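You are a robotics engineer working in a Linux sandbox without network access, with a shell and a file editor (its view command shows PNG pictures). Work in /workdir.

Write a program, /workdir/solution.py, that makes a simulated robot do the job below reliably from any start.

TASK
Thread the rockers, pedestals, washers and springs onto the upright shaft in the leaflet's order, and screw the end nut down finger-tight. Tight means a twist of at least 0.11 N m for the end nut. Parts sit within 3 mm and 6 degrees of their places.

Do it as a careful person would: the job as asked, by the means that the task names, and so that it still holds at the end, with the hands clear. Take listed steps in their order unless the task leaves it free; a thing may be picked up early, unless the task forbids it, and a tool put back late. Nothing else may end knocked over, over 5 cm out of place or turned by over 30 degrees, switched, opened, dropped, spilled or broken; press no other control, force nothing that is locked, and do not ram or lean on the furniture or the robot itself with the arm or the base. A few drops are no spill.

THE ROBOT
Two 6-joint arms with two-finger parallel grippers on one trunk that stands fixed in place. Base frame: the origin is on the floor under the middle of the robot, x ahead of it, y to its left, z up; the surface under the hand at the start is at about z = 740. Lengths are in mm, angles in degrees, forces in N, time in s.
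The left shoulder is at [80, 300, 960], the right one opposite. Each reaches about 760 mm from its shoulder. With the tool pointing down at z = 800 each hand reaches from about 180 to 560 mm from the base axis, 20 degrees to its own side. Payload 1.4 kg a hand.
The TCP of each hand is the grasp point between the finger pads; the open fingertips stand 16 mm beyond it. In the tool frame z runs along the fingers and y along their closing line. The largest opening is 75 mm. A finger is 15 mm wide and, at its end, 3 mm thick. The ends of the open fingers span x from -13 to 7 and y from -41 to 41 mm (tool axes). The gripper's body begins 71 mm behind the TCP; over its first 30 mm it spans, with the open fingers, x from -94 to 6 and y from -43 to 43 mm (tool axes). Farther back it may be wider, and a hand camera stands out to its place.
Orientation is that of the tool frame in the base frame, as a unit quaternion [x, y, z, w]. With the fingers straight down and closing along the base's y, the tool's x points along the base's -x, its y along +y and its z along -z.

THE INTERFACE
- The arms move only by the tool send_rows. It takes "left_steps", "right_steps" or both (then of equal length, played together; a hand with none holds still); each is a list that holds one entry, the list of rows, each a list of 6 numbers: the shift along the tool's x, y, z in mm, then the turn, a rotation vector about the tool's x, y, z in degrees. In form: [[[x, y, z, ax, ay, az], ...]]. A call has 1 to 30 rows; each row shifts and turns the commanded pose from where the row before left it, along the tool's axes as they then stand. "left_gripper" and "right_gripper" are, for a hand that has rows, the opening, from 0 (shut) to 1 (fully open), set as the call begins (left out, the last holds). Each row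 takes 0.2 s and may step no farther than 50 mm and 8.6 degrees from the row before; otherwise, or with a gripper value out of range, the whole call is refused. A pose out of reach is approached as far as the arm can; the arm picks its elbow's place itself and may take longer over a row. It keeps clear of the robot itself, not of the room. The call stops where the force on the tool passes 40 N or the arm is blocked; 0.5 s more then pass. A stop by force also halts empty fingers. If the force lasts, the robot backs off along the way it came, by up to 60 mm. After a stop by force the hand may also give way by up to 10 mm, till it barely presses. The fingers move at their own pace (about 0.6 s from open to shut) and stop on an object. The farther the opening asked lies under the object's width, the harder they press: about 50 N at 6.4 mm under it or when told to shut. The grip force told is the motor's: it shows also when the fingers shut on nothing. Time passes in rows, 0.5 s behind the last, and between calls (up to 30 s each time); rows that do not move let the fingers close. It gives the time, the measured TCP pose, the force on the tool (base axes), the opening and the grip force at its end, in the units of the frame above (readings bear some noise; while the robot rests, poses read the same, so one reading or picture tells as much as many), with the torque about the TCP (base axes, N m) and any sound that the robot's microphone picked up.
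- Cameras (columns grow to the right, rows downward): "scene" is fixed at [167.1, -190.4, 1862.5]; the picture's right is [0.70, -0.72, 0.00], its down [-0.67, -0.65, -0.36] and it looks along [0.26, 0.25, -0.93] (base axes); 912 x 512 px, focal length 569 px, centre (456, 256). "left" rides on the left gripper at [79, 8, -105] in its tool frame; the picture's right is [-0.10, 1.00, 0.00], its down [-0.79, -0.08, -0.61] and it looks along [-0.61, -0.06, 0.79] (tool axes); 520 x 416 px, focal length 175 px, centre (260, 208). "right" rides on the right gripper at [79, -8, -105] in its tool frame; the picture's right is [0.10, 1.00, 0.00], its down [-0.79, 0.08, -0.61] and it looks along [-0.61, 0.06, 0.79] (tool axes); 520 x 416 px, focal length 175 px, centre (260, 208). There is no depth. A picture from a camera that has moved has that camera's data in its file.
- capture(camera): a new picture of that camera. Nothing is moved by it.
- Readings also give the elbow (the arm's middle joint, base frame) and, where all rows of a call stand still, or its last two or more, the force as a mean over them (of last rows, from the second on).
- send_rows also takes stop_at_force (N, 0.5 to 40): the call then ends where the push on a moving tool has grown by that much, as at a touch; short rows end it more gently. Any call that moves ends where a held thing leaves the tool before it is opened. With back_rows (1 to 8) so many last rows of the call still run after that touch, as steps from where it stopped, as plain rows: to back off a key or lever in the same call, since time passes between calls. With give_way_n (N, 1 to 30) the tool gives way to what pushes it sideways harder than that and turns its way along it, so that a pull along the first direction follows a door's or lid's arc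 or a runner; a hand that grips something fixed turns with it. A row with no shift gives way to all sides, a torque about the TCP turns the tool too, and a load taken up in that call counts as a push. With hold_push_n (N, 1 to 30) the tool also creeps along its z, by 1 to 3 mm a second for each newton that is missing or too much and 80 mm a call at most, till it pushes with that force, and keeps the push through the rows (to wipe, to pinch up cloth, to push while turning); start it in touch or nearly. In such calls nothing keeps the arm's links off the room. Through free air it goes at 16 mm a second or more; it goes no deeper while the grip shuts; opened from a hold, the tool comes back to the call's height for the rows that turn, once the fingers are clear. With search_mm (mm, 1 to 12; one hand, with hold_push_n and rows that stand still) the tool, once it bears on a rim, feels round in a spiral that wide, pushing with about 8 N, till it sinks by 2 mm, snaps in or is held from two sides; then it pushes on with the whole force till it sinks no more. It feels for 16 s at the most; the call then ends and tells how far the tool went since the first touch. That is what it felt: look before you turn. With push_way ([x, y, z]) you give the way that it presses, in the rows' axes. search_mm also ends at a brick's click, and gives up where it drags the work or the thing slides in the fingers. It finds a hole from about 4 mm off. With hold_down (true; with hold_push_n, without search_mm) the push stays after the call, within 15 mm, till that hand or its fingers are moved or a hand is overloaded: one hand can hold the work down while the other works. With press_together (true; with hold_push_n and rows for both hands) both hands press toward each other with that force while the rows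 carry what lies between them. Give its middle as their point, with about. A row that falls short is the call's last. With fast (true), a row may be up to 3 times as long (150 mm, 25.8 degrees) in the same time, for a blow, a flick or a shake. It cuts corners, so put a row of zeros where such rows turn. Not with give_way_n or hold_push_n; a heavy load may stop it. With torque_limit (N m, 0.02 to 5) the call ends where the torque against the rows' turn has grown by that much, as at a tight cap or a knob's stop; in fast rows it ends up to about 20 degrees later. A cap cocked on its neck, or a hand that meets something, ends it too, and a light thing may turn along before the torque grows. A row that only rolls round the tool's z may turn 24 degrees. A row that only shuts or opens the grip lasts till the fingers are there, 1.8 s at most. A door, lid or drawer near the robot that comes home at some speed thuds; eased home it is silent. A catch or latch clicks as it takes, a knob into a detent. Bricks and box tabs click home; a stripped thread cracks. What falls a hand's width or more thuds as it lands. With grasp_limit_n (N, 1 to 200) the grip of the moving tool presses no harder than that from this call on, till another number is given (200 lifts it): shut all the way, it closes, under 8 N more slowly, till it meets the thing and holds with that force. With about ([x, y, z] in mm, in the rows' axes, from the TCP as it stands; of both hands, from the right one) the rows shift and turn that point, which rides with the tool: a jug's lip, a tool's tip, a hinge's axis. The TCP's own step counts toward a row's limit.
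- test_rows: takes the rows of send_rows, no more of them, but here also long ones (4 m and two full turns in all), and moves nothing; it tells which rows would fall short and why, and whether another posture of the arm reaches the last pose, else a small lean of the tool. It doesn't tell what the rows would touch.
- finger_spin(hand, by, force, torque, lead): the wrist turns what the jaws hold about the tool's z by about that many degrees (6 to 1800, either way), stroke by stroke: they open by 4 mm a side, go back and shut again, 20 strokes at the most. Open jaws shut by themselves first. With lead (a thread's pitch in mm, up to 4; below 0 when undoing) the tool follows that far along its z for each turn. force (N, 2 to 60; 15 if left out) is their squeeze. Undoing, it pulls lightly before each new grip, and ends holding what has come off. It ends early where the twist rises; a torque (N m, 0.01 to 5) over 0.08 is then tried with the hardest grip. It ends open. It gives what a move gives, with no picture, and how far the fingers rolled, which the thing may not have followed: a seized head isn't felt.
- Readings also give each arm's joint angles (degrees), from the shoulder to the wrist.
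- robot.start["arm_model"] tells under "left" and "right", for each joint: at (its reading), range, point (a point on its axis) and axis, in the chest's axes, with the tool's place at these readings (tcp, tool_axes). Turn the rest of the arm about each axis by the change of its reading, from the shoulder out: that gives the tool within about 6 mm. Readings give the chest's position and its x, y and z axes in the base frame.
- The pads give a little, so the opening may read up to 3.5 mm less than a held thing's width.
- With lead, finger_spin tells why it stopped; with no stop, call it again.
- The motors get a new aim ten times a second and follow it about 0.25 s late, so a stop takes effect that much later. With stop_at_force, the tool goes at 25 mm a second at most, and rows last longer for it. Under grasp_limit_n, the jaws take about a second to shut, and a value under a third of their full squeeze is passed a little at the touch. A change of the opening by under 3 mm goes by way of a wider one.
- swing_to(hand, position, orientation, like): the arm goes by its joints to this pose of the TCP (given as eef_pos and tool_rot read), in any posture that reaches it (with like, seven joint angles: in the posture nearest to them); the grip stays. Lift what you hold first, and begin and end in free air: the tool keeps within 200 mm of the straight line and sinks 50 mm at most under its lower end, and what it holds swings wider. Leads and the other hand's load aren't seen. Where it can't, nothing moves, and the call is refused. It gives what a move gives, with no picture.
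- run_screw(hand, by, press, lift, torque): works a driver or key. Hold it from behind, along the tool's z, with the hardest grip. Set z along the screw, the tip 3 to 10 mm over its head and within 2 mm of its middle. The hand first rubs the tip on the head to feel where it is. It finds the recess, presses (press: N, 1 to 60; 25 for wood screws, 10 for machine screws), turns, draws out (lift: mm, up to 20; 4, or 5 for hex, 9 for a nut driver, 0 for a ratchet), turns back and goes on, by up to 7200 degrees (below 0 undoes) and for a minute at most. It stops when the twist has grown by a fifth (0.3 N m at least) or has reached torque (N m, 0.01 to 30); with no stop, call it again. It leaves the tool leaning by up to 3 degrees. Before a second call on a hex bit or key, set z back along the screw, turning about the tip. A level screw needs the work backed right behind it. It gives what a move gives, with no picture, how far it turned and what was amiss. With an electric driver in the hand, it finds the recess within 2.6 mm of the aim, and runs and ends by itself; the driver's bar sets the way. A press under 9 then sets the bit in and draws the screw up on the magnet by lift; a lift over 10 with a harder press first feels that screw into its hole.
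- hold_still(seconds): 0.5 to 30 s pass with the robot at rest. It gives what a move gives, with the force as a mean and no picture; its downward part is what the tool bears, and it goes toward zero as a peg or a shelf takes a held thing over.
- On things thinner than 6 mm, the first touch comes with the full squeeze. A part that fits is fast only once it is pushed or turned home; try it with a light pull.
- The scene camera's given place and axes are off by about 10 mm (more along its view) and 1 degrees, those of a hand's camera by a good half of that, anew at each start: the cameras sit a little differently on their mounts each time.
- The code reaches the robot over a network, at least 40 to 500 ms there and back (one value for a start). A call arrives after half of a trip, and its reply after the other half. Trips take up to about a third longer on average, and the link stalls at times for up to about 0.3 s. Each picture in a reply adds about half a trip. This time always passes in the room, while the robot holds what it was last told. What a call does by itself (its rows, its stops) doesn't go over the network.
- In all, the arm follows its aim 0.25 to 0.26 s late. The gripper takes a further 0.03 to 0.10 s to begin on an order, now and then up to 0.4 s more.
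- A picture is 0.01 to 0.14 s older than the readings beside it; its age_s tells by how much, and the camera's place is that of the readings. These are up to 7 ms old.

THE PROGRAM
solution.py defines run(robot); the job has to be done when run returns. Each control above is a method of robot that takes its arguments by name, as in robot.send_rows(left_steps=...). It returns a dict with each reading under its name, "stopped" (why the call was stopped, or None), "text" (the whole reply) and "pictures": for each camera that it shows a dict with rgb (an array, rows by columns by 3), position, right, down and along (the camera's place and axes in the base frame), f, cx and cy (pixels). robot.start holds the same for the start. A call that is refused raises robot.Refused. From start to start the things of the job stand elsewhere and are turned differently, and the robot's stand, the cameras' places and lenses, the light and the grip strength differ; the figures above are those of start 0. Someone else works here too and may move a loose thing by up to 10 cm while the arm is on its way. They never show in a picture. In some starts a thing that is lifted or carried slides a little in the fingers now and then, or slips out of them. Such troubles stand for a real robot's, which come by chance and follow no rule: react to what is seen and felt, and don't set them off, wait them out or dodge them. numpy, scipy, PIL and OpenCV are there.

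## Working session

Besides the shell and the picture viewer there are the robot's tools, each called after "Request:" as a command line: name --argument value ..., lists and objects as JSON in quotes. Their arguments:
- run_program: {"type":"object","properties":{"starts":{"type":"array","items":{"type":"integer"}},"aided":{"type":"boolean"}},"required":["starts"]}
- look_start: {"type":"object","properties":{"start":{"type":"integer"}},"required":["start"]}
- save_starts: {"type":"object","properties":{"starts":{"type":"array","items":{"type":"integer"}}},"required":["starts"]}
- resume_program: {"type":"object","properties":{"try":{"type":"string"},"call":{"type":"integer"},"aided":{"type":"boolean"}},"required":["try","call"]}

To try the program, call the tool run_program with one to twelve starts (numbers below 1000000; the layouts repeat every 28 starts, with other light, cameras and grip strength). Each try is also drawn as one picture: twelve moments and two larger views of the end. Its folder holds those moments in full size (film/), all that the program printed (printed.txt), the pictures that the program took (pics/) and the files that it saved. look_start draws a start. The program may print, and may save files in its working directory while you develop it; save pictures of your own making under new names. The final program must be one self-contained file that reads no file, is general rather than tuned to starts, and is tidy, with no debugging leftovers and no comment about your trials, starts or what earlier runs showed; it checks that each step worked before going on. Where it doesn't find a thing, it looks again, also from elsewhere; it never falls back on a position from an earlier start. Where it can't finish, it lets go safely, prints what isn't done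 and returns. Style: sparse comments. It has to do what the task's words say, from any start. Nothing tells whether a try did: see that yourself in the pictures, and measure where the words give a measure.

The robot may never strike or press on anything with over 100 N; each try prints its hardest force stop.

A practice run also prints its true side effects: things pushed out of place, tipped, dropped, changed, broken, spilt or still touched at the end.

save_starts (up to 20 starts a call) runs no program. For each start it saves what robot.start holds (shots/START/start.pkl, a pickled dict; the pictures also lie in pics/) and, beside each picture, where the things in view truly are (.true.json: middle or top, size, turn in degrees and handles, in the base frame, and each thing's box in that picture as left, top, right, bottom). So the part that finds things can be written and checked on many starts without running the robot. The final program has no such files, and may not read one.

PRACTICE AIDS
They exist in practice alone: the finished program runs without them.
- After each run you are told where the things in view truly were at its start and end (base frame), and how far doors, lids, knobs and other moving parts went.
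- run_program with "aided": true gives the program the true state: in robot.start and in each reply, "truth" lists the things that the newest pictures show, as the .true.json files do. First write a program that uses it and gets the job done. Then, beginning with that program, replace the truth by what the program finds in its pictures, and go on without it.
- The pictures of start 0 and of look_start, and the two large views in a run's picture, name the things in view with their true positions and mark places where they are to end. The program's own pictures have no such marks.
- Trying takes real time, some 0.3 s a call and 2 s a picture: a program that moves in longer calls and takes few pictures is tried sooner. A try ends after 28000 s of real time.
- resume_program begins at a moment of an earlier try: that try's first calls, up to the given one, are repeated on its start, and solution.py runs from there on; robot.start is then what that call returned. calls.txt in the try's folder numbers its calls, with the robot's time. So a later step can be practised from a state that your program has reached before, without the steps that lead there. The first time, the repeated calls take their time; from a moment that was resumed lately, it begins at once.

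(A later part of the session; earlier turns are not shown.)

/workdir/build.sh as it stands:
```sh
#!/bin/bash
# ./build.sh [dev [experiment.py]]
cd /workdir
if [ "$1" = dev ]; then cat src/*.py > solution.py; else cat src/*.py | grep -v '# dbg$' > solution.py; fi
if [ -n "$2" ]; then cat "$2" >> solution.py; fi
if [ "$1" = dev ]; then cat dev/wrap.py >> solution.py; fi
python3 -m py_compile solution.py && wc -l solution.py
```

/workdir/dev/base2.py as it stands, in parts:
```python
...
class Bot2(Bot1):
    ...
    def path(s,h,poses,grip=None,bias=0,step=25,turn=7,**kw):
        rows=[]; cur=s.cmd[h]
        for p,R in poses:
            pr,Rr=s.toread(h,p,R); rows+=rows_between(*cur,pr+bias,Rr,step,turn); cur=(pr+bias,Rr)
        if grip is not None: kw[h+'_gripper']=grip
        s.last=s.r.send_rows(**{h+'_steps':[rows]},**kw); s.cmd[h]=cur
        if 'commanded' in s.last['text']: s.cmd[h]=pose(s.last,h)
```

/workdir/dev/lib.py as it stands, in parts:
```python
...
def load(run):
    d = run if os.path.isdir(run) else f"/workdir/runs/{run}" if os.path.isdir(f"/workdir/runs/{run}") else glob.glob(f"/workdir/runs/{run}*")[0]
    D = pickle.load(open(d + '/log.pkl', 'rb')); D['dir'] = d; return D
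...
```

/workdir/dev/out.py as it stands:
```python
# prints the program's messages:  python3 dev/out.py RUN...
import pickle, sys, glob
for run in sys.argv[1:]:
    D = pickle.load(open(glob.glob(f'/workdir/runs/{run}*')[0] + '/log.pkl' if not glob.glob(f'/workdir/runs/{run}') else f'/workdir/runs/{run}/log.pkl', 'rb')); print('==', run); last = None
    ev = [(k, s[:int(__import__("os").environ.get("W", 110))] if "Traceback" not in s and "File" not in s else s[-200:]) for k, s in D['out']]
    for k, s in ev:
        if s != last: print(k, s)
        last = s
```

Request:
resume_program --try "032_start9" --call 423 --aided true

```text
start 9: the program ran to its end; ended at 1293 s after 180 calls; force stops 0; side effects: rocker inlet6 was dropped, not set down; rocker inlet0 was dropped, not set down; rocker exhaust2 was dropped, not set down; picture: runs/038_start9/film.png
truly, at the start (base frame, mm): inlet rocker middle [520.0, 217.0, 749.0], turned 92.0 degrees; plain pedestal middle [650.0, -213.0, 751.0], turned 17.0 degrees; exhaust rocker middle [514.0, 330.0, 749.0], turned 13.0 degrees; thrust washer middle [495.0, -354.0, 757.0], turned -90.0 degrees; spacer spring middle [409.0, 54.0, 752.0], turned 179.0 degrees; thrust washer middle [495.0, -302.0, 757.0], turned -90.0 degrees; inlet rocker middle [631.0, 180.0, 749.0], turned -151.0 degrees; oil-feed pedestal middle [395.0, -146.0, 751.0], turned 27.0 degrees; exhaust rocker middle [417.0, -26.0, 749.0], turned -140.0 degrees; thrust washer middle [495.0, -250.0, 757.0], turned -90.0 degrees; spacer spring middle [554.0, -145.0, 752.0], turned -167.0 degrees; thrust washer middle [495.0, -198.0, 757.0], turned -90.0 degrees; inlet rocker middle [323.0, 71.0, 749.0], turned -82.0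 degrees; plain pedestal middle [635.0, -334.0, 751.0], turned -93.0 degrees; exhaust rocker middle [404.0, 139.0, 749.0], turned 60.0 degrees; thrust washer middle [495.0, -146.0, 757.0], turned -90.0 degrees
truly, at the end (base frame, mm): inlet rocker middle [512.0, 212.0, 749.0], turned 94.0 degrees; plain pedestal middle [650.0, -213.0, 751.0], turned 17.0 degrees; exhaust rocker middle [549.0, 321.0, 749.0], turned 45.0 degrees; thrust washer middle [495.0, -354.0, 757.0], turned -90.0 degrees; spacer spring middle [409.0, 54.0, 752.0], turned 179.0 degrees; thrust washer middle [520.0, 5.0, 799.0], turned 86.0 degrees; inlet rocker middle [431.0, 237.0, 749.0], turned -101.0 degrees; oil-feed pedestal middle [395.0, -146.0, 751.0], turned 27.0 degrees; exhaust rocker middle [380.0, -80.0, 749.0], turned -159.0 degrees; thrust washer middle [495.0, -250.0, 757.0], turned -90.0 degrees; spacer spring middle [554.0, -145.0, 752.0], turned -167.0 degrees; thrust washer middle [495.0, -198.0, 757.0], turned -90.0 degrees; plain pedestal middle [512.0, 5.0, 787.0], turned -90.0 degrees; exhaust rocker middle [360.0, 133.0, 749.0], turned 37.0 degrees; thrust washer middle [495.0, -146.0, 757.0], turned -90.0 degrees; end nut middle [427.0, -266.0, 747.0], turned -175.0 degrees
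truly, parts that move: bronze bush slides from 0 (shut) to 24 (open) mm: 0 at the start, 0 to 0 on the way, 0 at the end
calls 175 cpu 142 stack 2 troubles 1 []
```

```bash
cd /workdir && export OMP_NUM_THREADS=1 && W=150 python3 dev/out.py 038_start9 | tail -32; ./build.sh; grep -c dbg solution.py; awk 'length>120' solution.py | head; tail -5 solution.py
```

```text
== 038_start9
83 missing ['inlet rocker']
83 restage plain pedestal [ 536.1 -308.7  740. ] right 164 30.0 -22 2.5
87   hover s0.47 [-0.4 -1.5 -0. ]
93   load [19.3 40.1]
102   confirm pedestal s0.83 [ 397.5 -365.5  740. ]
102 direct plain pedestal [ 397.5 -365.5  740. ] right 90 52.0 -9 2.5
104   hover s0.82 [-0.4 -0.2  0.1]
111   load [97.8 98. ]
111   seen s0.78 [ 0.  -1.3]
114   low 1009.4
116   feel 5.5 3.3 z1012.6
118   feel 4.4 4.6 z1011.8
122   press 987.7 [-0.5 -0.3]
123   engage -8.3
125   seat 0.6
129   plain pedestal s0.79 b0.89 [1.4 0.8 0. ] [-0.1 -0.   0.4] 0.6 was 0.0
130 direct washer [ 497.2 -301.3  756. ] right 0 56.0 -8 2.5
132   hover s0.55 [-6.8 -0.7 -1.7]
142   confirm washer s0.98 [ 609.3 -364.7  740. ]
142 Retrying, as the fingers didn't close on the washer
145 direct washer [ 609.3 -364.7  740. ] right -75 44.0 -11 2.5
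147   hover s0.90 [ 0.5 -0.4  0.9]
156   load [88.6 85.8]
156   seen s0.82 [-0.  -0.3]
159   low 1012.9
161   feel 0.9 7.7 z1013.6
163   feel 4.4 5.8 z1015.1
165   press 991.3 [-0.6  0.2]
170   seat 5.0
174   below False None
2434 solution.py
0
        self.retire()


def run(robot):
    Job(robot).run()
```

```bash
cd /workdir && cp solution.py dev/solution_039.py && cp -r src dev/src_039 && md5sum solution.py
```

```text
96d3cdcdf4bbf6b2b9ebd1dd96c64e49  solution.py
```

Request:
run_program --starts '[2016,2021,2026,2031,2036,2041]'

```text
start 2016: the program ran to its end; ended at 1749 s after 954 calls; force stops 0; side effects: none; picture: runs/039_start2016/film.png
truly, at the start (base frame, mm): inlet rocker middle [414.0, 194.0, 749.0], turned 107.0 degrees; plain pedestal middle [641.0, -80.0, 751.0], turned 3.0 degrees; exhaust rocker middle [326.0, 259.0, 749.0], turned 82.0 degrees; thrust washer middle [445.0, -304.0, 757.0], turned -90.0 degrees; spacer spring middle [525.0, -310.0, 752.0], turned 104.0 degrees; thrust washer middle [445.0, -252.0, 757.0], turned -90.0 degrees; inlet rocker middle [551.0, 191.0, 749.0], turned -138.0 degrees; oil-feed pedestal middle [742.0, -176.0, 751.0], turned -156.0 degrees; exhaust rocker middle [339.0, -117.0, 749.0], turned -76.0 degrees; thrust washer middle [445.0, -200.0, 757.0], turned -90.0 degrees; spacer spring middle [477.0, -404.0, 752.0], turned 177.0 degrees; thrust washer middle [445.0, -148.0, 757.0], turned -90.0 degrees; inlet rocker middle [454.0, 347.0, 749.0], turned 124.0 degrees; plain pedestal middle [602.0, 56.0, 751.0], turned 128.0 degrees; exhaust rocker middle [306.0, 105.0, 749.0], turned -39.0 degrees; thrust washer middle [445.0, -96.0, 757.0], turned -90.0 degrees
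truly, at the end (base frame, mm): inlet rocker middle [472.0, 50.0, 785.0], turned -90.0 degrees; plain pedestal middle [462.0, 55.0, 805.0], turned -90.0 degrees; exhaust rocker middle [472.0, 50.0, 998.0], turned -91.0 degrees; thrust washer middle [470.0, 55.0, 922.0], turned -80.0 degrees; inlet rocker middle [472.0, 50.0, 958.0], turned -90.0 degrees; oil-feed pedestal middle [472.0, 55.0, 892.0], turned -91.0 degrees; exhaust rocker middle [472.0, 51.0, 825.0], turned -92.0 degrees; spacer spring middle [470.0, 56.0, 935.0], turned -55.0 degrees; inlet rocker middle [472.0, 50.0, 872.0], turned -92.0 degrees; plain pedestal middle [463.0, 55.0, 978.0], turned -91.0 degrees; exhaust rocker middle [472.0, 51.0, 912.0], turned -90.0 degrees; thrust washer middle [470.0, 55.0, 1009.0], turned -65.0 degrees; end nut middle [470.0, 55.0, 1019.0], turned -100.0 degrees; bronze bush middle [163.0, -710.0, 848.0], slid to 0.0 (shut 0.0, open 24.0); idler pulley middle [163.0, -710.0, 820.0], turned -90.0 degrees; press bed pin middle [277.0, -710.0, 689.0], turned -90.0 degrees
truly, parts that move: bronze bush slides from 0 (shut) to 24 (open) mm: 0 at the start, 0 to 0 on the way, 0 at the end
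Retrying, as the fingers didn't close on the inlet rocker
The nut is down and holds against 0.37 N m.
All parts are on the shaft.

start 2021: the program ran to its end; ended at 1578 s after 888 calls; force stops 0; side effects: none; picture: runs/039_start2021/film.png
truly, at the start (base frame, mm): inlet rocker middle [489.0, 153.0, 749.0], turned 49.0 degrees; plain pedestal middle [417.0, -279.0, 751.0], turned 39.0 degrees; exhaust rocker middle [558.0, 271.0, 749.0], turned -29.0 degrees; thrust washer middle [545.0, -404.0, 757.0], turned -90.0 degrees; spacer spring middle [425.0, -37.0, 752.0], turned -165.0 degrees; thrust washer middle [545.0, -352.0, 757.0], turned -90.0 degrees; inlet rocker middle [585.0, 92.0, 749.0], turned -130.0 degrees; oil-feed pedestal middle [644.0, -447.0, 751.0], turned 55.0 degrees; exhaust rocker middle [653.0, -209.0, 749.0], turned -113.0 degrees; thrust washer middle [545.0, -300.0, 757.0], turned -90.0 degrees; spacer spring middle [371.0, -348.0, 752.0], turned 68.0 degrees; thrust washer middle [545.0, -248.0, 757.0], turned -90.0 degrees; inlet rocker middle [464.0, -153.0, 749.0], turned -21.0 degrees; plain pedestal middle [661.0, -310.0, 751.0], turned -113.0 degrees; exhaust rocker middle [386.0, 202.0, 749.0], turned -90.0 degrees; thrust washer middle [545.0, -196.0, 757.0], turned -90.0 degrees
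truly, at the end (base frame, mm): inlet rocker middle [572.0, -49.0, 958.0], turned -91.0 degrees; plain pedestal middle [562.0, -45.0, 805.0], turned -89.0 degrees; exhaust rocker middle [572.0, -50.0, 912.0], turned -89.0 degrees; thrust washer middle [570.0, -45.0, 1009.0], turned 5.0 degrees; spacer spring middle [570.0, -44.0, 935.0], turned -78.0 degrees; thrust washer middle [570.0, -45.0, 948.0], turned 6.0 degrees; inlet rocker middle [572.0, -49.0, 785.0], turned -90.0 degrees; oil-feed pedestal middle [572.0, -45.0, 892.0], turned -91.0 degrees; exhaust rocker middle [572.0, -49.0, 998.0], turned -90.0 degrees; thrust washer middle [570.0, -45.0, 922.0], turned 35.0 degrees; spacer spring middle [570.0, -44.0, 848.0], turned -167.0 degrees; thrust washer middle [570.0, -45.0, 861.0], turned -41.0 degrees; inlet rocker middle [572.0, -50.0, 872.0], turned -89.0 degrees; plain pedestal middle [562.0, -45.0, 978.0], turned -91.0 degrees; exhaust rocker middle [572.0, -50.0, 825.0], turned -90.0 degrees; thrust washer middle [570.0, -45.0, 835.0], turned -40.0 degrees
The nut is down and holds against 0.55 N m.
All parts are on the shaft.

start 2026: the program ran to its end; ended at 1485 s after 925 calls; force stops 0; side effects: none; picture: runs/039_start2026/film.png
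truly, at the start (base frame, mm): inlet rocker middle [365.0, 219.0, 749.0], turned -55.0 degrees; plain pedestal middle [637.0, -339.0, 751.0], turned -23.0 degrees; exhaust rocker middle [591.0, 15.0, 749.0], turned 55.0 degrees; thrust washer middle [445.0, -354.0, 757.0], turned -90.0 degrees; spacer spring middle [274.0, 10.0, 752.0], turned 95.0 degrees; thrust washer middle [445.0, -302.0, 757.0], turned -90.0 degrees; inlet rocker middle [270.0, 180.0, 749.0], turned -104.0 degrees; oil-feed pedestal middle [643.0, -211.0, 751.0], turned 165.0 degrees; exhaust rocker middle [352.0, -45.0, 749.0], turned -167.0 degrees; thrust washer middle [445.0, -250.0, 757.0], turned -90.0 degrees; spacer spring middle [374.0, -186.0, 752.0], turned 68.0 degrees; thrust washer middle [445.0, -198.0, 757.0], turned -90.0 degrees; inlet rocker middle [369.0, 120.0, 749.0], turned -43.0 degrees; plain pedestal middle [589.0, -76.0, 751.0], turned -19.0 degrees; exhaust rocker middle [579.0, 242.0, 749.0], turned 98.0 degrees; thrust washer middle [445.0, -146.0, 757.0], turned -90.0 degrees
truly, at the end (base frame, mm): inlet rocker middle [472.0, 0.0, 872.0], turned -90.0 degrees; plain pedestal middle [463.0, 5.0, 978.0], turned -89.0 degrees; exhaust rocker middle [472.0, 0.0, 912.0], turned -91.0 degrees; spacer spring middle [470.0, 5.0, 935.0], turned 96.0 degrees; thrust washer middle [470.0, 5.0, 922.0], turned 55.0 degrees; inlet rocker middle [472.0, 0.0, 785.0], turned -90.0 degrees; oil-feed pedestal middle [472.0, 5.0, 892.0], turned -89.0 degrees; exhaust rocker middle [472.0, 0.0, 825.0], turned -90.0 degrees; inlet rocker middle [472.0, 1.0, 958.0], turned -90.0 degrees; plain pedestal middle [463.0, 5.0, 805.0], turned -89.0 degrees; exhaust rocker middle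 [472.0, 0.0, 998.0], turned -91.0 degrees; thrust washer middle [470.0, 5.0, 1009.0], turned 25.0 degrees; end nut middle [470.0, 5.0, 1019.0], turned 21.0 degrees; bronze bush middle [163.0, -760.0, 848.0], slid to 0.0 (shut 0.0, open 24.0); idler pulley middle [163.0, -760.0, 820.0], turned -90.0 degrees; press bed pin middle [277.0, -760.0, 689.0], turned -90.0 degrees
truly, parts that move: bronze bush slides from 0 (shut) to 24 (open) mm: 0 at the start, 0 to 0 on the way, 0 at the end
Retrying, as the left arm stopped: stopped in row 4 (left hand): the held thing left the tool; the commanded pose is now the measured
The nut is down and holds against 0.47 N m.
All parts are on the shaft.

start 2031: the program ran to its end; ended at 1784 s after 1181 calls; force stops 1, the hardest at 40 N; side effects: none; picture: runs/039_start2031/film.png
truly, at the start (base frame, mm): inlet rocker middle [497.0, 450.0, 749.0], turned 107.0 degrees; plain pedestal middle [600.0, -253.0, 751.0], turned -14.0 degrees; exhaust rocker middle [536.0, 238.0, 749.0], turned -164.0 degrees; thrust washer middle [445.0, -304.0, 757.0], turned -90.0 degrees; spacer spring middle [583.0, 80.0, 752.0], turned 177.0 degrees; thrust washer middle [445.0, -252.0, 757.0], turned -90.0 degrees; inlet rocker middle [524.0, 334.0, 749.0], turned 9.0 degrees; oil-feed pedestal middle [346.0, -27.0, 751.0], turned -56.0 degrees; exhaust rocker middle [580.0, -127.0, 749.0], turned 99.0 degrees; thrust washer middle [445.0, -200.0, 757.0], turned -90.0 degrees; spacer spring middle [503.0, -222.0, 752.0], turned 166.0 degrees; thrust washer middle [445.0, -148.0, 757.0], turned -90.0 degrees; inlet rocker middle [375.0, 228.0, 749.0], turned -88.0 degrees; plain pedestal middle [348.0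, 70.0, 751.0], turned 31.0 degrees; exhaust rocker middle [406.0, 359.0, 749.0], turned 164.0 degrees; thrust washer middle [445.0, -96.0, 757.0], turned -90.0 degrees
truly, at the end (base frame, mm): inlet rocker middle [472.0, 50.0, 958.0], turned -89.0 degrees; plain pedestal middle [462.0, 55.0, 978.0], turned -89.0 degrees; exhaust rocker middle [472.0, 50.0, 825.0], turned -90.0 degrees; thrust washer middle [470.0, 55.0, 1009.0], turned 45.0 degrees; thrust washer middle [470.0, 55.0, 948.0], turned 44.0 degrees; inlet rocker middle [472.0, 50.0, 785.0], turned -90.0 degrees; oil-feed pedestal middle [472.0, 55.0, 892.0], turned -89.0 degrees; exhaust rocker middle [472.0, 50.0, 912.0], turned -90.0 degrees; thrust washer middle [470.0, 55.0, 922.0], turned 50.0 degrees; spacer spring middle [470.0, 56.0, 935.0], turned -140.0 degrees; inlet rocker middle [472.0, 51.0, 872.0], turned -90.0 degrees; plain pedestal middle [463.0, 55.0, 805.0], turned -91.0 degrees; exhaust rocker middle [472.0, 50.0, 998.0], turned -90.0 degrees; end nut middle [470.0, 55.0, 1019.0], turned -140.0 degrees; bronze bush middle [163.0, -710.0, 848.0], slid to 0.0 (shut 0.0, open 24.0); idler pulley middle [163.0, -710.0, 820.0], turned -90.0 degrees
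truly, parts that move: bronze bush slides from 0 (shut) to 24 (open) mm: 0 at the start, 0 to 0 on the way, 0 at the end
Retrying, as the plain pedestal doesn't go onto the shaft
Retrying, as the plain pedestal doesn't go onto the shaft
Retrying, as the plain pedestal doesn't go onto the shaft
Retrying, as the right arm stopped: stopped in row 4 (right hand): the held thing left the tool; the commanded pose is now the measur
Retrying, as the fingers didn't close on the exhaust rocker
Retrying, as the left arm stopped: stopped in row 4 (left hand): the force on the tool passed its limit at 40 N (the readings are fro
Retrying, as the left arm stopped: stopped in row 4 (left hand): the held thing left the tool; the commanded pose is now the measured
Retrying, as the exhaust rocker has left the fingers
The nut is down and holds against 0.38 N m.
All parts are on the shaft.

start 2036: the program ran to its end; ended at 1490 s after 909 calls; force stops 0; side effects: none; picture: runs/039_start2036/film.png
truly, at the start (base frame, mm): inlet rocker middle [644.0, -35.0, 749.0], turned 87.0 degrees; plain pedestal middle [414.0, -181.0, 751.0], turned -52.0 degrees; exhaust rocker middle [464.0, 400.0, 749.0], turned 108.0 degrees; thrust washer middle [495.0, -354.0, 757.0], turned -90.0 degrees; spacer spring middle [592.0, -84.0, 752.0], turned -154.0 degrees; thrust washer middle [495.0, -302.0, 757.0], turned -90.0 degrees; inlet rocker middle [588.0, 150.0, 749.0], turned -20.0 degrees; oil-feed pedestal middle [345.0, 14.0, 751.0], turned -138.0 degrees; exhaust rocker middle [465.0, 209.0, 749.0], turned -97.0 degrees; thrust washer middle [495.0, -250.0, 757.0], turned -90.0 degrees; spacer spring middle [367.0, 121.0, 752.0], turned -111.0 degrees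; thrust washer middle [495.0, -198.0, 757.0], turned -90.0 degrees; inlet rocker middle [464.0, 297.0, 749.0], turned -177.0 degrees; plain pedestal middle [402.0, -362.0, 751.0], turned -9.0 degrees; exhaust rocker middle [351.0, 286.0, 749.0], turned -58.0 degrees; thrust washer middle [495.0, -146.0, 757.0], turned -90.0 degrees
truly, at the end (base frame, mm): inlet rocker middle [522.0, 0.0, 958.0], turned -91.0 degrees; plain pedestal middle [512.0, 5.0, 805.0], turned -89.0 degrees; exhaust rocker middle [522.0, 0.0, 998.0], turned -90.0 degrees; spacer spring middle [520.0, 6.0, 935.0], turned -173.0 degrees; thrust washer middle [520.0, 5.0, 835.0], turned -100.0 degrees; inlet rocker middle [522.0, 0.0, 785.0], turned -89.0 degrees; oil-feed pedestal middle [522.0, 5.0, 892.0], turned -89.0 degrees; exhaust rocker middle [522.0, 0.0, 912.0], turned -90.0 degrees; thrust washer middle [520.0, 5.0, 948.0], turned -40.0 degrees; spacer spring middle [520.0, 5.0, 848.0], turned -83.0 degrees; thrust washer middle [520.0, 5.0, 1009.0], turned -85.0 degrees; inlet rocker middle [522.0, 0.0, 872.0], turned -91.0 degrees; plain pedestal middle [512.0, 5.0, 978.0], turned -90.0 degrees; exhaust rocker middle [522.0, 0.0, 825.0], turned -91.0 degrees; thrust washer middle [520.0, 5.0, 922.0], turned -85.0 degrees; end nut middle [520.0, 5.0, 1019.0], turned -11.0 degrees
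truly, parts that move: bronze bush slides from 0 (shut) to 24 (open) mm: 0 at the start, 0 to 0 on the way, 0 at the end
The nut is down and holds against 0.55 N m.
All parts are on the shaft.

start 2041: the program ran to its end; ended at 1470 s after 988 calls; force stops 0; side effects: none; picture: runs/039_start2041/film.png
truly, at the start (base frame, mm): inlet rocker middle [420.0, 79.0, 749.0], turned 100.0 degrees; plain pedestal middle [639.0, 158.0, 751.0], turned 123.0 degrees; exhaust rocker middle [411.0, 358.0, 749.0], turned 162.0 degrees; thrust washer middle [495.0, -254.0, 757.0], turned -90.0 degrees; spacer spring middle [415.0, -333.0, 752.0], turned 2.0 degrees; thrust washer middle [495.0, -202.0, 757.0], turned -90.0 degrees; inlet rocker middle [416.0, 190.0, 749.0], turned -122.0 degrees; oil-feed pedestal middle [642.0, -97.0, 751.0], turned 173.0 degrees; exhaust rocker middle [317.0, 408.0, 749.0], turned -71.0 degrees; thrust washer middle [495.0, -150.0, 757.0], turned -90.0 degrees; spacer spring middle [426.0, -24.0, 752.0], turned 143.0 degrees; thrust washer middle [495.0, -98.0, 757.0], turned -90.0 degrees; inlet rocker middle [343.0, 46.0, 749.0], turned 114.0 degrees; plain pedestal middle [691.0, -197.0, 751.0], turned 18.0 degrees; exhaust rocker middle [451.0, 483.0, 749.0], turned 62.0 degrees; thrust washer middle [495.0, -46.0, 757.0], turned -79.0 degrees
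truly, at the end (base frame, mm): inlet rocker middle [522.0, 100.0, 958.0], turned -91.0 degrees; plain pedestal middle [512.0, 105.0, 805.0], turned -90.0 degrees; exhaust rocker middle [522.0, 100.0, 998.0], turned -91.0 degrees; thrust washer middle [520.0, 105.0, 922.0], turned 25.0 degrees; spacer spring middle [519.0, 104.0, 935.0], turned 119.0 degrees; thrust washer middle [520.0, 105.0, 835.0], turned 25.0 degrees; inlet rocker middle [522.0, 100.0, 785.0], turned -90.0 degrees; oil-feed pedestal middle [523.0, 105.0, 892.0], turned -91.0 degrees; exhaust rocker middle [522.0, 100.0, 825.0], turned -90.0 degrees; thrust washer middle [520.0, 105.0, 1009.0], turned 10.0 degrees; inlet rocker middle [522.0, 100.0, 872.0], turned -90.0 degrees; plain pedestal middle [513.0, 105.0, 978.0], turned -89.0 degrees; exhaust rocker middle [522.0, 100.0, 912.0], turned -90.0 degrees; thrust washer middle [520.0, 105.0, 948.0], turned 6.0 degrees; end nut middle [520.0, 105.0, 1019.0], turned 172.0 degrees; bronze bush middle [213.0, -660.0, 848.0], slid to 0.0 (shut 0.0, open 24.0)
truly, parts that move: bronze bush slides from 0 (shut) to 24 (open) mm: 0 at the start, 0 to 0 on the way, 0 at the end
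Retrying, as the left arm stopped: stopped in row 3 (left hand): the held thing left the tool; the commanded pose is now the measured
The nut is down and holds against 0.46 N m.
All parts are on the shaft.
```

View /workdir/runs/039_start2021/film.png

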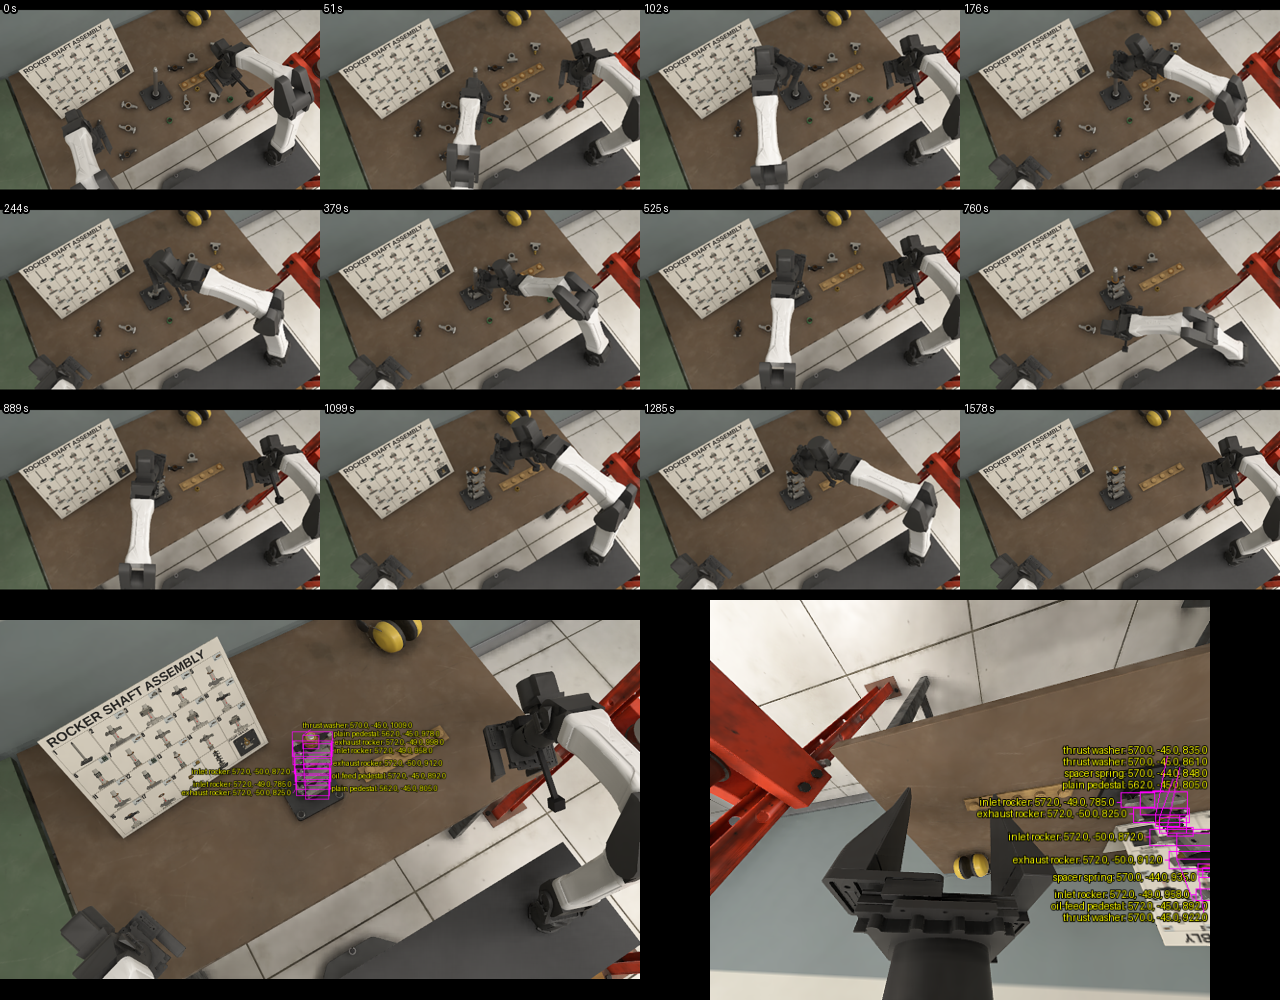

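```bash
cd /workdir && ls runs/039_start2031 runs/039_start2031/film | head -40; ls runs/039_start2031/pics | wc -l; cat dev/sheet.py; cat dev/plain.py | head -40; head -20 runs/039_start2031/calls.txt; cat runs/039_start2031/pics/$(ls runs/039_start2031/pics | grep json | sed -n 40p)
```

```text
runs/039_start2031:
calls.txt
film
film.png
pics
printed.txt
solution.py

runs/039_start2031/film:
00_0s.png
01_67s.png
02_113s.png
03_185s.png
04_284s.png
05_436s.png
06_602s.png
07_822s.png
08_1018s.png
09_1252s.png
10_1468s.png
11_1784s.png
248
# python3 dev/sheet.py RUNDIR zoom x0,y0,x1,y1 n1,n2,...
import sys, glob, cv2, numpy as np
d, k, bx = sys.argv[1], float(sys.argv[2]), eval(sys.argv[3])
ims=[]
for n in sys.argv[4].split(','):
    f = glob.glob(f'/workdir/runs/{d}/pics/{int(n):03d}_*.png')[0]
    im = cv2.imread(f)[bx[1]:bx[3], bx[0]:bx[2]]
    im = cv2.resize(im, None, fx=k, fy=k, interpolation=cv2.INTER_CUBIC)
    g = float(sys.argv[5]) if len(sys.argv) > 5 else 1
    im = (255*(im/255.)**g).astype(np.uint8)
    cv2.putText(im, f.split('/')[-1][:-4], (4,16), 0, 0.55, (0,255,255), 1)
    ims.append(im)
w = max(1, 1600//ims[0].shape[1])
while len(ims) % w and len(ims) > w: ims.append(np.zeros_like(ims[0]))
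cv2.imwrite('/workdir/dev/sheet.png', np.vstack([np.hstack(ims[i:i+w]) for i in range(0,len(ims),w)]))
# the survey of a plain run from its pictures:  plain(RUN, STARTRUN, n)
exec(open('/workdir/dev/lib.py').read())
def pics(run):
    out = []
    for f in sorted(glob.glob(f'/workdir/runs/{run}/pics/*.png'), key=lambda f: int(os.path.basename(f).split('_')[0])):
        n, cam = os.path.basename(f)[:-4].split('_')
        if cam == 'scene': continue
        p = json.load(open(f[:-4] + '.json')); p['rgb'] = cv2.imread(f)[:, :, ::-1].copy(); out.append((int(n), cam, p))
    return out
def plain(run, start, upto):
    b = Bench(Fake(start)); S = Survey(b); arms = {a.name: a for a in b.arms}; k = 0
    for n, cam, p in pics(run):
        if n > upto: break
        v = arms[cam].look(p); v.n = n; S.add(v); k += 1
        if k in (10, 14): S.register()
    if S.registered < len(S.views): S.register()
    return b, S
1 6.6 s send_rows
2 6.8 s capture
3 11.2 s send_rows
4 11.3 s capture
5 15.3 s send_rows
6 15.4 s capture
7 19.8 s send_rows
8 19.9 s capture
9 24.9 s send_rows
10 25.1 s capture
11 29.0 s send_rows
12 29.1 s capture
13 33.6 s send_rows
14 33.8 s capture
15 38.5 s send_rows
16 38.6 s capture
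17 46.2 s send_rows
18 46.3 s capture
19 53.4 s send_rows
20 53.5 s capture
{"position": [390.8, 158.9, 1026.1], "right": [0.8033, 0.5877, 0.0969], "down": [-0.137, 0.0241, 0.9903], "along": [0.5797, -0.8087, 0.0998], "f": 175.3, "cx": 260.0, "cy": 208.0, "age_s": 0.046}
```

```bash
cd /workdir && ls runs/039_start2021/pics | grep png | tail -3 && python3 - <<'EOF'
import glob,json,numpy as np,os
fs=sorted(glob.glob('/workdir/runs/039_start2031/pics/*.json'),key=lambda f:int(os.path.basename(f).split('_')[0]))
caps=[l.split() for l in open('/workdir/runs/039_start2031/calls.txt') if 'capture' in l]
rests=[l.split()[0] for l in open('/workdir/runs/039_start2031/calls.txt') if 'swing' in l]
print('swing at',rests)
for f in fs:
    n=int(os.path.basename(f).split('_')[0]); j=json.load(open(f))
    if n>=24: print(os.path.basename(f)[:-5],caps[n-1][0],np.round(j['position']).astype(int).tolist(),end=' | ')
EOF
n=$(ls runs/039_start2021/pics | grep png | tail -2 | cut -c1-3 | paste -sd,); python3 dev/sheet.py 039_start2021 3 130,130,390,330 $n
```

```text
876_right.png
915_right.png
947_right.png
swing at ['263', '381', '514']
026_left 80 [428, 161, 952] | 030_right 145 [262, 54, 951] | 033_right 252 [428, -98, 955] | 037_left 275 [386, 165, 860] | 040_left 314 [414, 422, 858] | 042_left 324 [375, 278, 868] | 045_left 336 [402, 219, 1055] | 047_left 350 [295, 91, 1058] | 051_right 383 [388, -169, 862] | 054_right 411 [417, -418, 858] | 056_right 438 [379, -170, 864] | 058_right 448 [408, -110, 1055] | 061_right 496 [304, 12, 1058] | 065_left 516 [384, 319, 840] | 074_left 572 [461, 194, 1069] | 096_left 781 [483, 190, 780] | 100_left 802 [488, 190, 781] | 104_left 821 [486, 189, 800] | 109_right 858 [572, -404, 839] | 117_right 1041 [309, 41, 1069] | Traceback (most recent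 call last):
  File "<stdin>", line 8, in <module>
IndexError: list index out of range
```

View /workdir/dev/sheet.png

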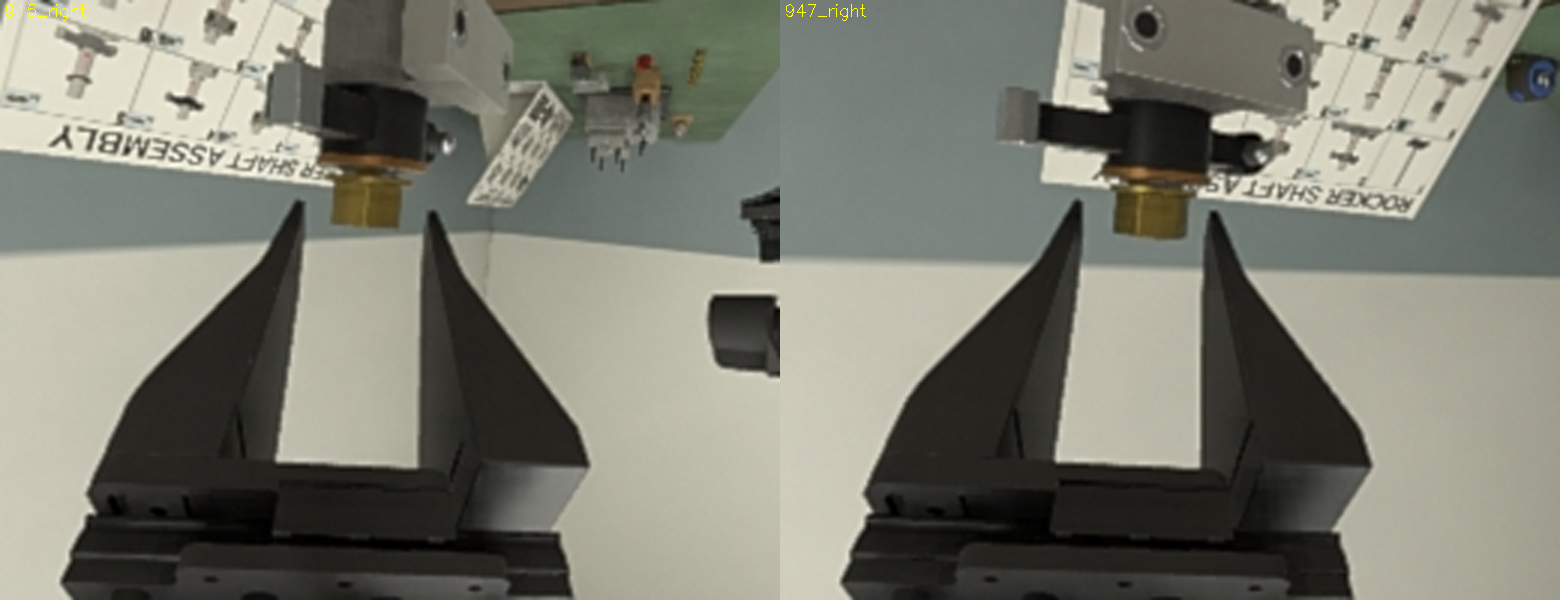

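```bash
cd /workdir && python3 - <<'EOF'
import glob,json,numpy as np,os
fs=sorted([f for f in glob.glob('/workdir/runs/039_start2031/pics/*.json') if not os.path.basename(f).startswith('000')],key=lambda f:int(os.path.basename(f).split('_')[0]))
caps=[l.split() for l in open('/workdir/runs/039_start2031/calls.txt') if 'capture' in l]
for f,c in zip(fs,caps):
    j=json.load(open(f))
    if 55<int(c[0])<620: print(os.path.basename(f)[:-5],c[0],np.round(j['position']).astype(int).tolist(),end=' | ')
EOF
```

```text
074_left 57 [461, 194, 1069] | 096_left 76 [483, 190, 780] | 100_left 80 [488, 190, 781] | 104_left 84 [486, 189, 800] | 109_right 88 [572, -404, 839] | 117_right 95 [309, 41, 1069] | 172_right 145 [310, 36, 1072] | 224_right 193 [309, 38, 1072] | 278_right 243 [575, -403, 836] | 287_right 252 [578, -399, 837] | 301_right 265 [476, -399, 948] | 303_right 267 [503, -346, 909] | 305_right 269 [425, -35, 918] | 312_right 275 [256, 1, 915] | 323_left 285 [211, 0, 838] | 331_left 293 [300, 61, 1071] | 353_left 314 [308, 60, 840] | 357_left 317 [436, 218, 916] | 364_left 324 [552, 302, 951] | 366_left 326 [455, 313, 906] | 368_left 328 [415, 255, 934] | 377_left 336 [543, 355, 931] | 384_left 343 [475, 149, 845] | 392_left 350 [449, 194, 1078] | 412_left 369 [472, 191, 818] | 416_left 373 [440, 187, 818] | 420_left 377 [441, 186, 839] | 426_left 383 [306, -91, 846] | 434_left 390 [461, 192, 1064] | 452_left 408 [465, 186, 852] | 455_left 411 [549, 215, 840] | 463_left 418 [462, 193, 1075] | 483_left 438 [465, 194, 864] | 487_left 441 [306, -143, 848] | 494_left 448 [461, 191, 1064] | 517_right 470 [369, 94, 837] | 524_right 477 [442, -84, 1068] | 544_right 496 [461, -81, 864] | 546_right 498 [448, -78, 863] | 550_right 502 [447, -80, 883] | 554_left 506 [202, -117,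 847] | 565_left 516 [273, -89, 949] | 567_left 518 [352, 9, 907] | 570_right 521 [376, -199, 835] | 577_right 528 [309, 40, 1068] | 595_right 545 [313, 40, 925] | 599_left 549 [332, 390, 938] | 605_left 555 [402, 440, 934] | 613_left 562 [390, 223, 840] | 621_left 570 [390, 415, 948] | 623_left 572 [286, 404, 905] | 626_right 575 [570, -263, 868] | 635_right 584 [234, -88, 861] | 644_left 592 [218, -116, 841] | 651_left 599 [459, 193, 1070] | 668_left 616 [477, 189, 907] | 
```

```bash
cd /workdir && python3 dev/sheet.py 039_start2031 1.0 60,20,460,330 109,117,172,224,278,287,301,303,305,312,323,331,353,357,364,366,368,377,384,392 0.8
```

```text
(no output)
```

View /workdir/dev/sheet.png

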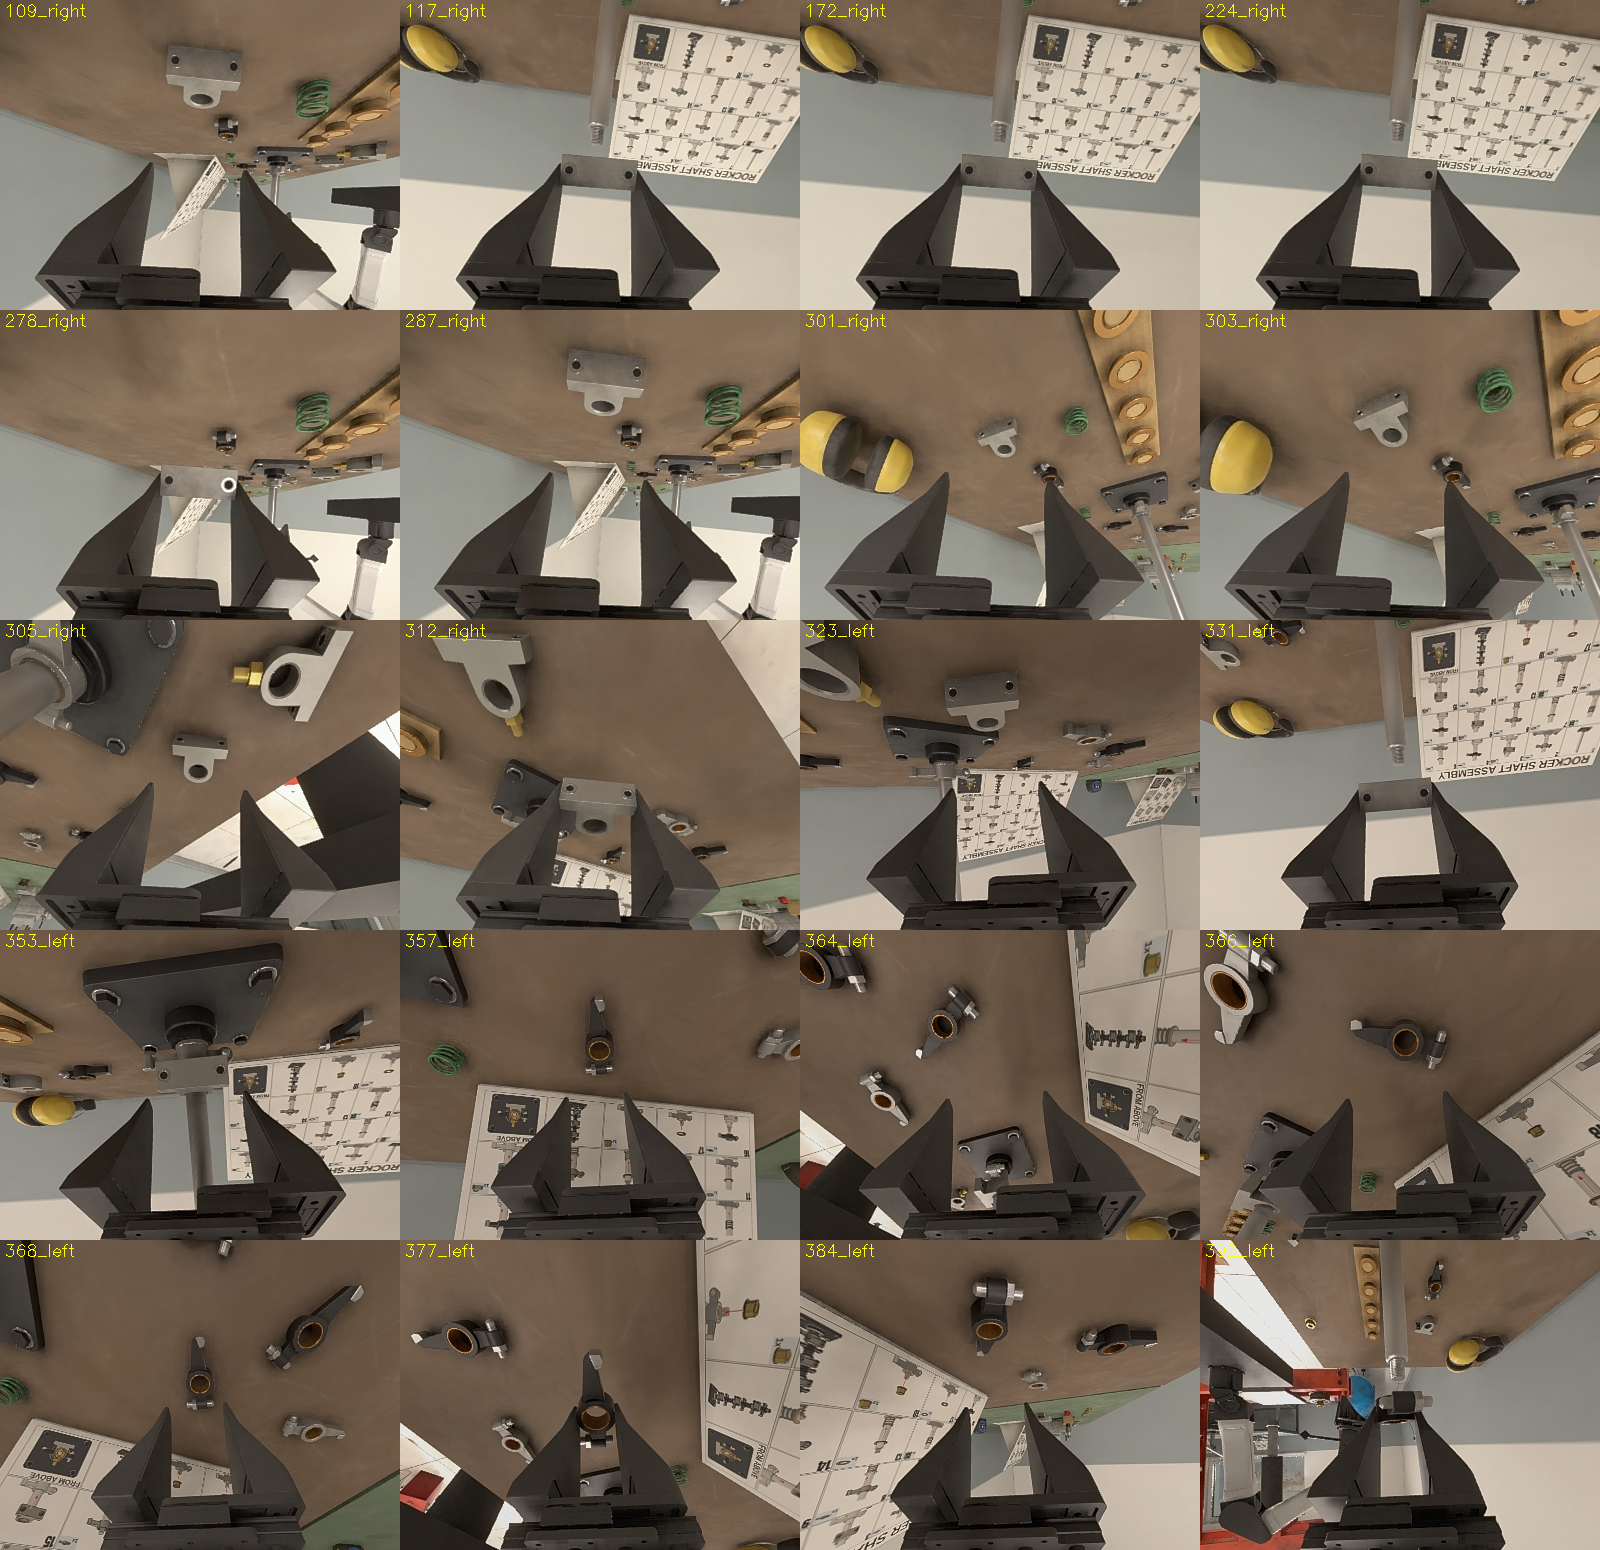

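```bash
cd /workdir && sed -n 368,386p runs/039_start2031/calls.txt; ./build.sh dev
```

```text
368 572.0 s send_rows
369 572.1 s capture
370 573.2 s send_rows
371 574.1 s send_rows
372 575.0 s send_rows
373 575.1 s capture
374 576.1 s send_rows
375 577.1 s send_rows
376 578.1 s send_rows
377 578.2 s capture
378 580.5 s send_rows
379 582.9 s send_rows
380 585.1 s hold_still
381 586.0 s swing_to
382 589.9 s send_rows
383 590.0 s capture
384 592.2 s send_rows
385 593.6 s send_rows
386 595.1 s send_rows
2503 solution.py
```

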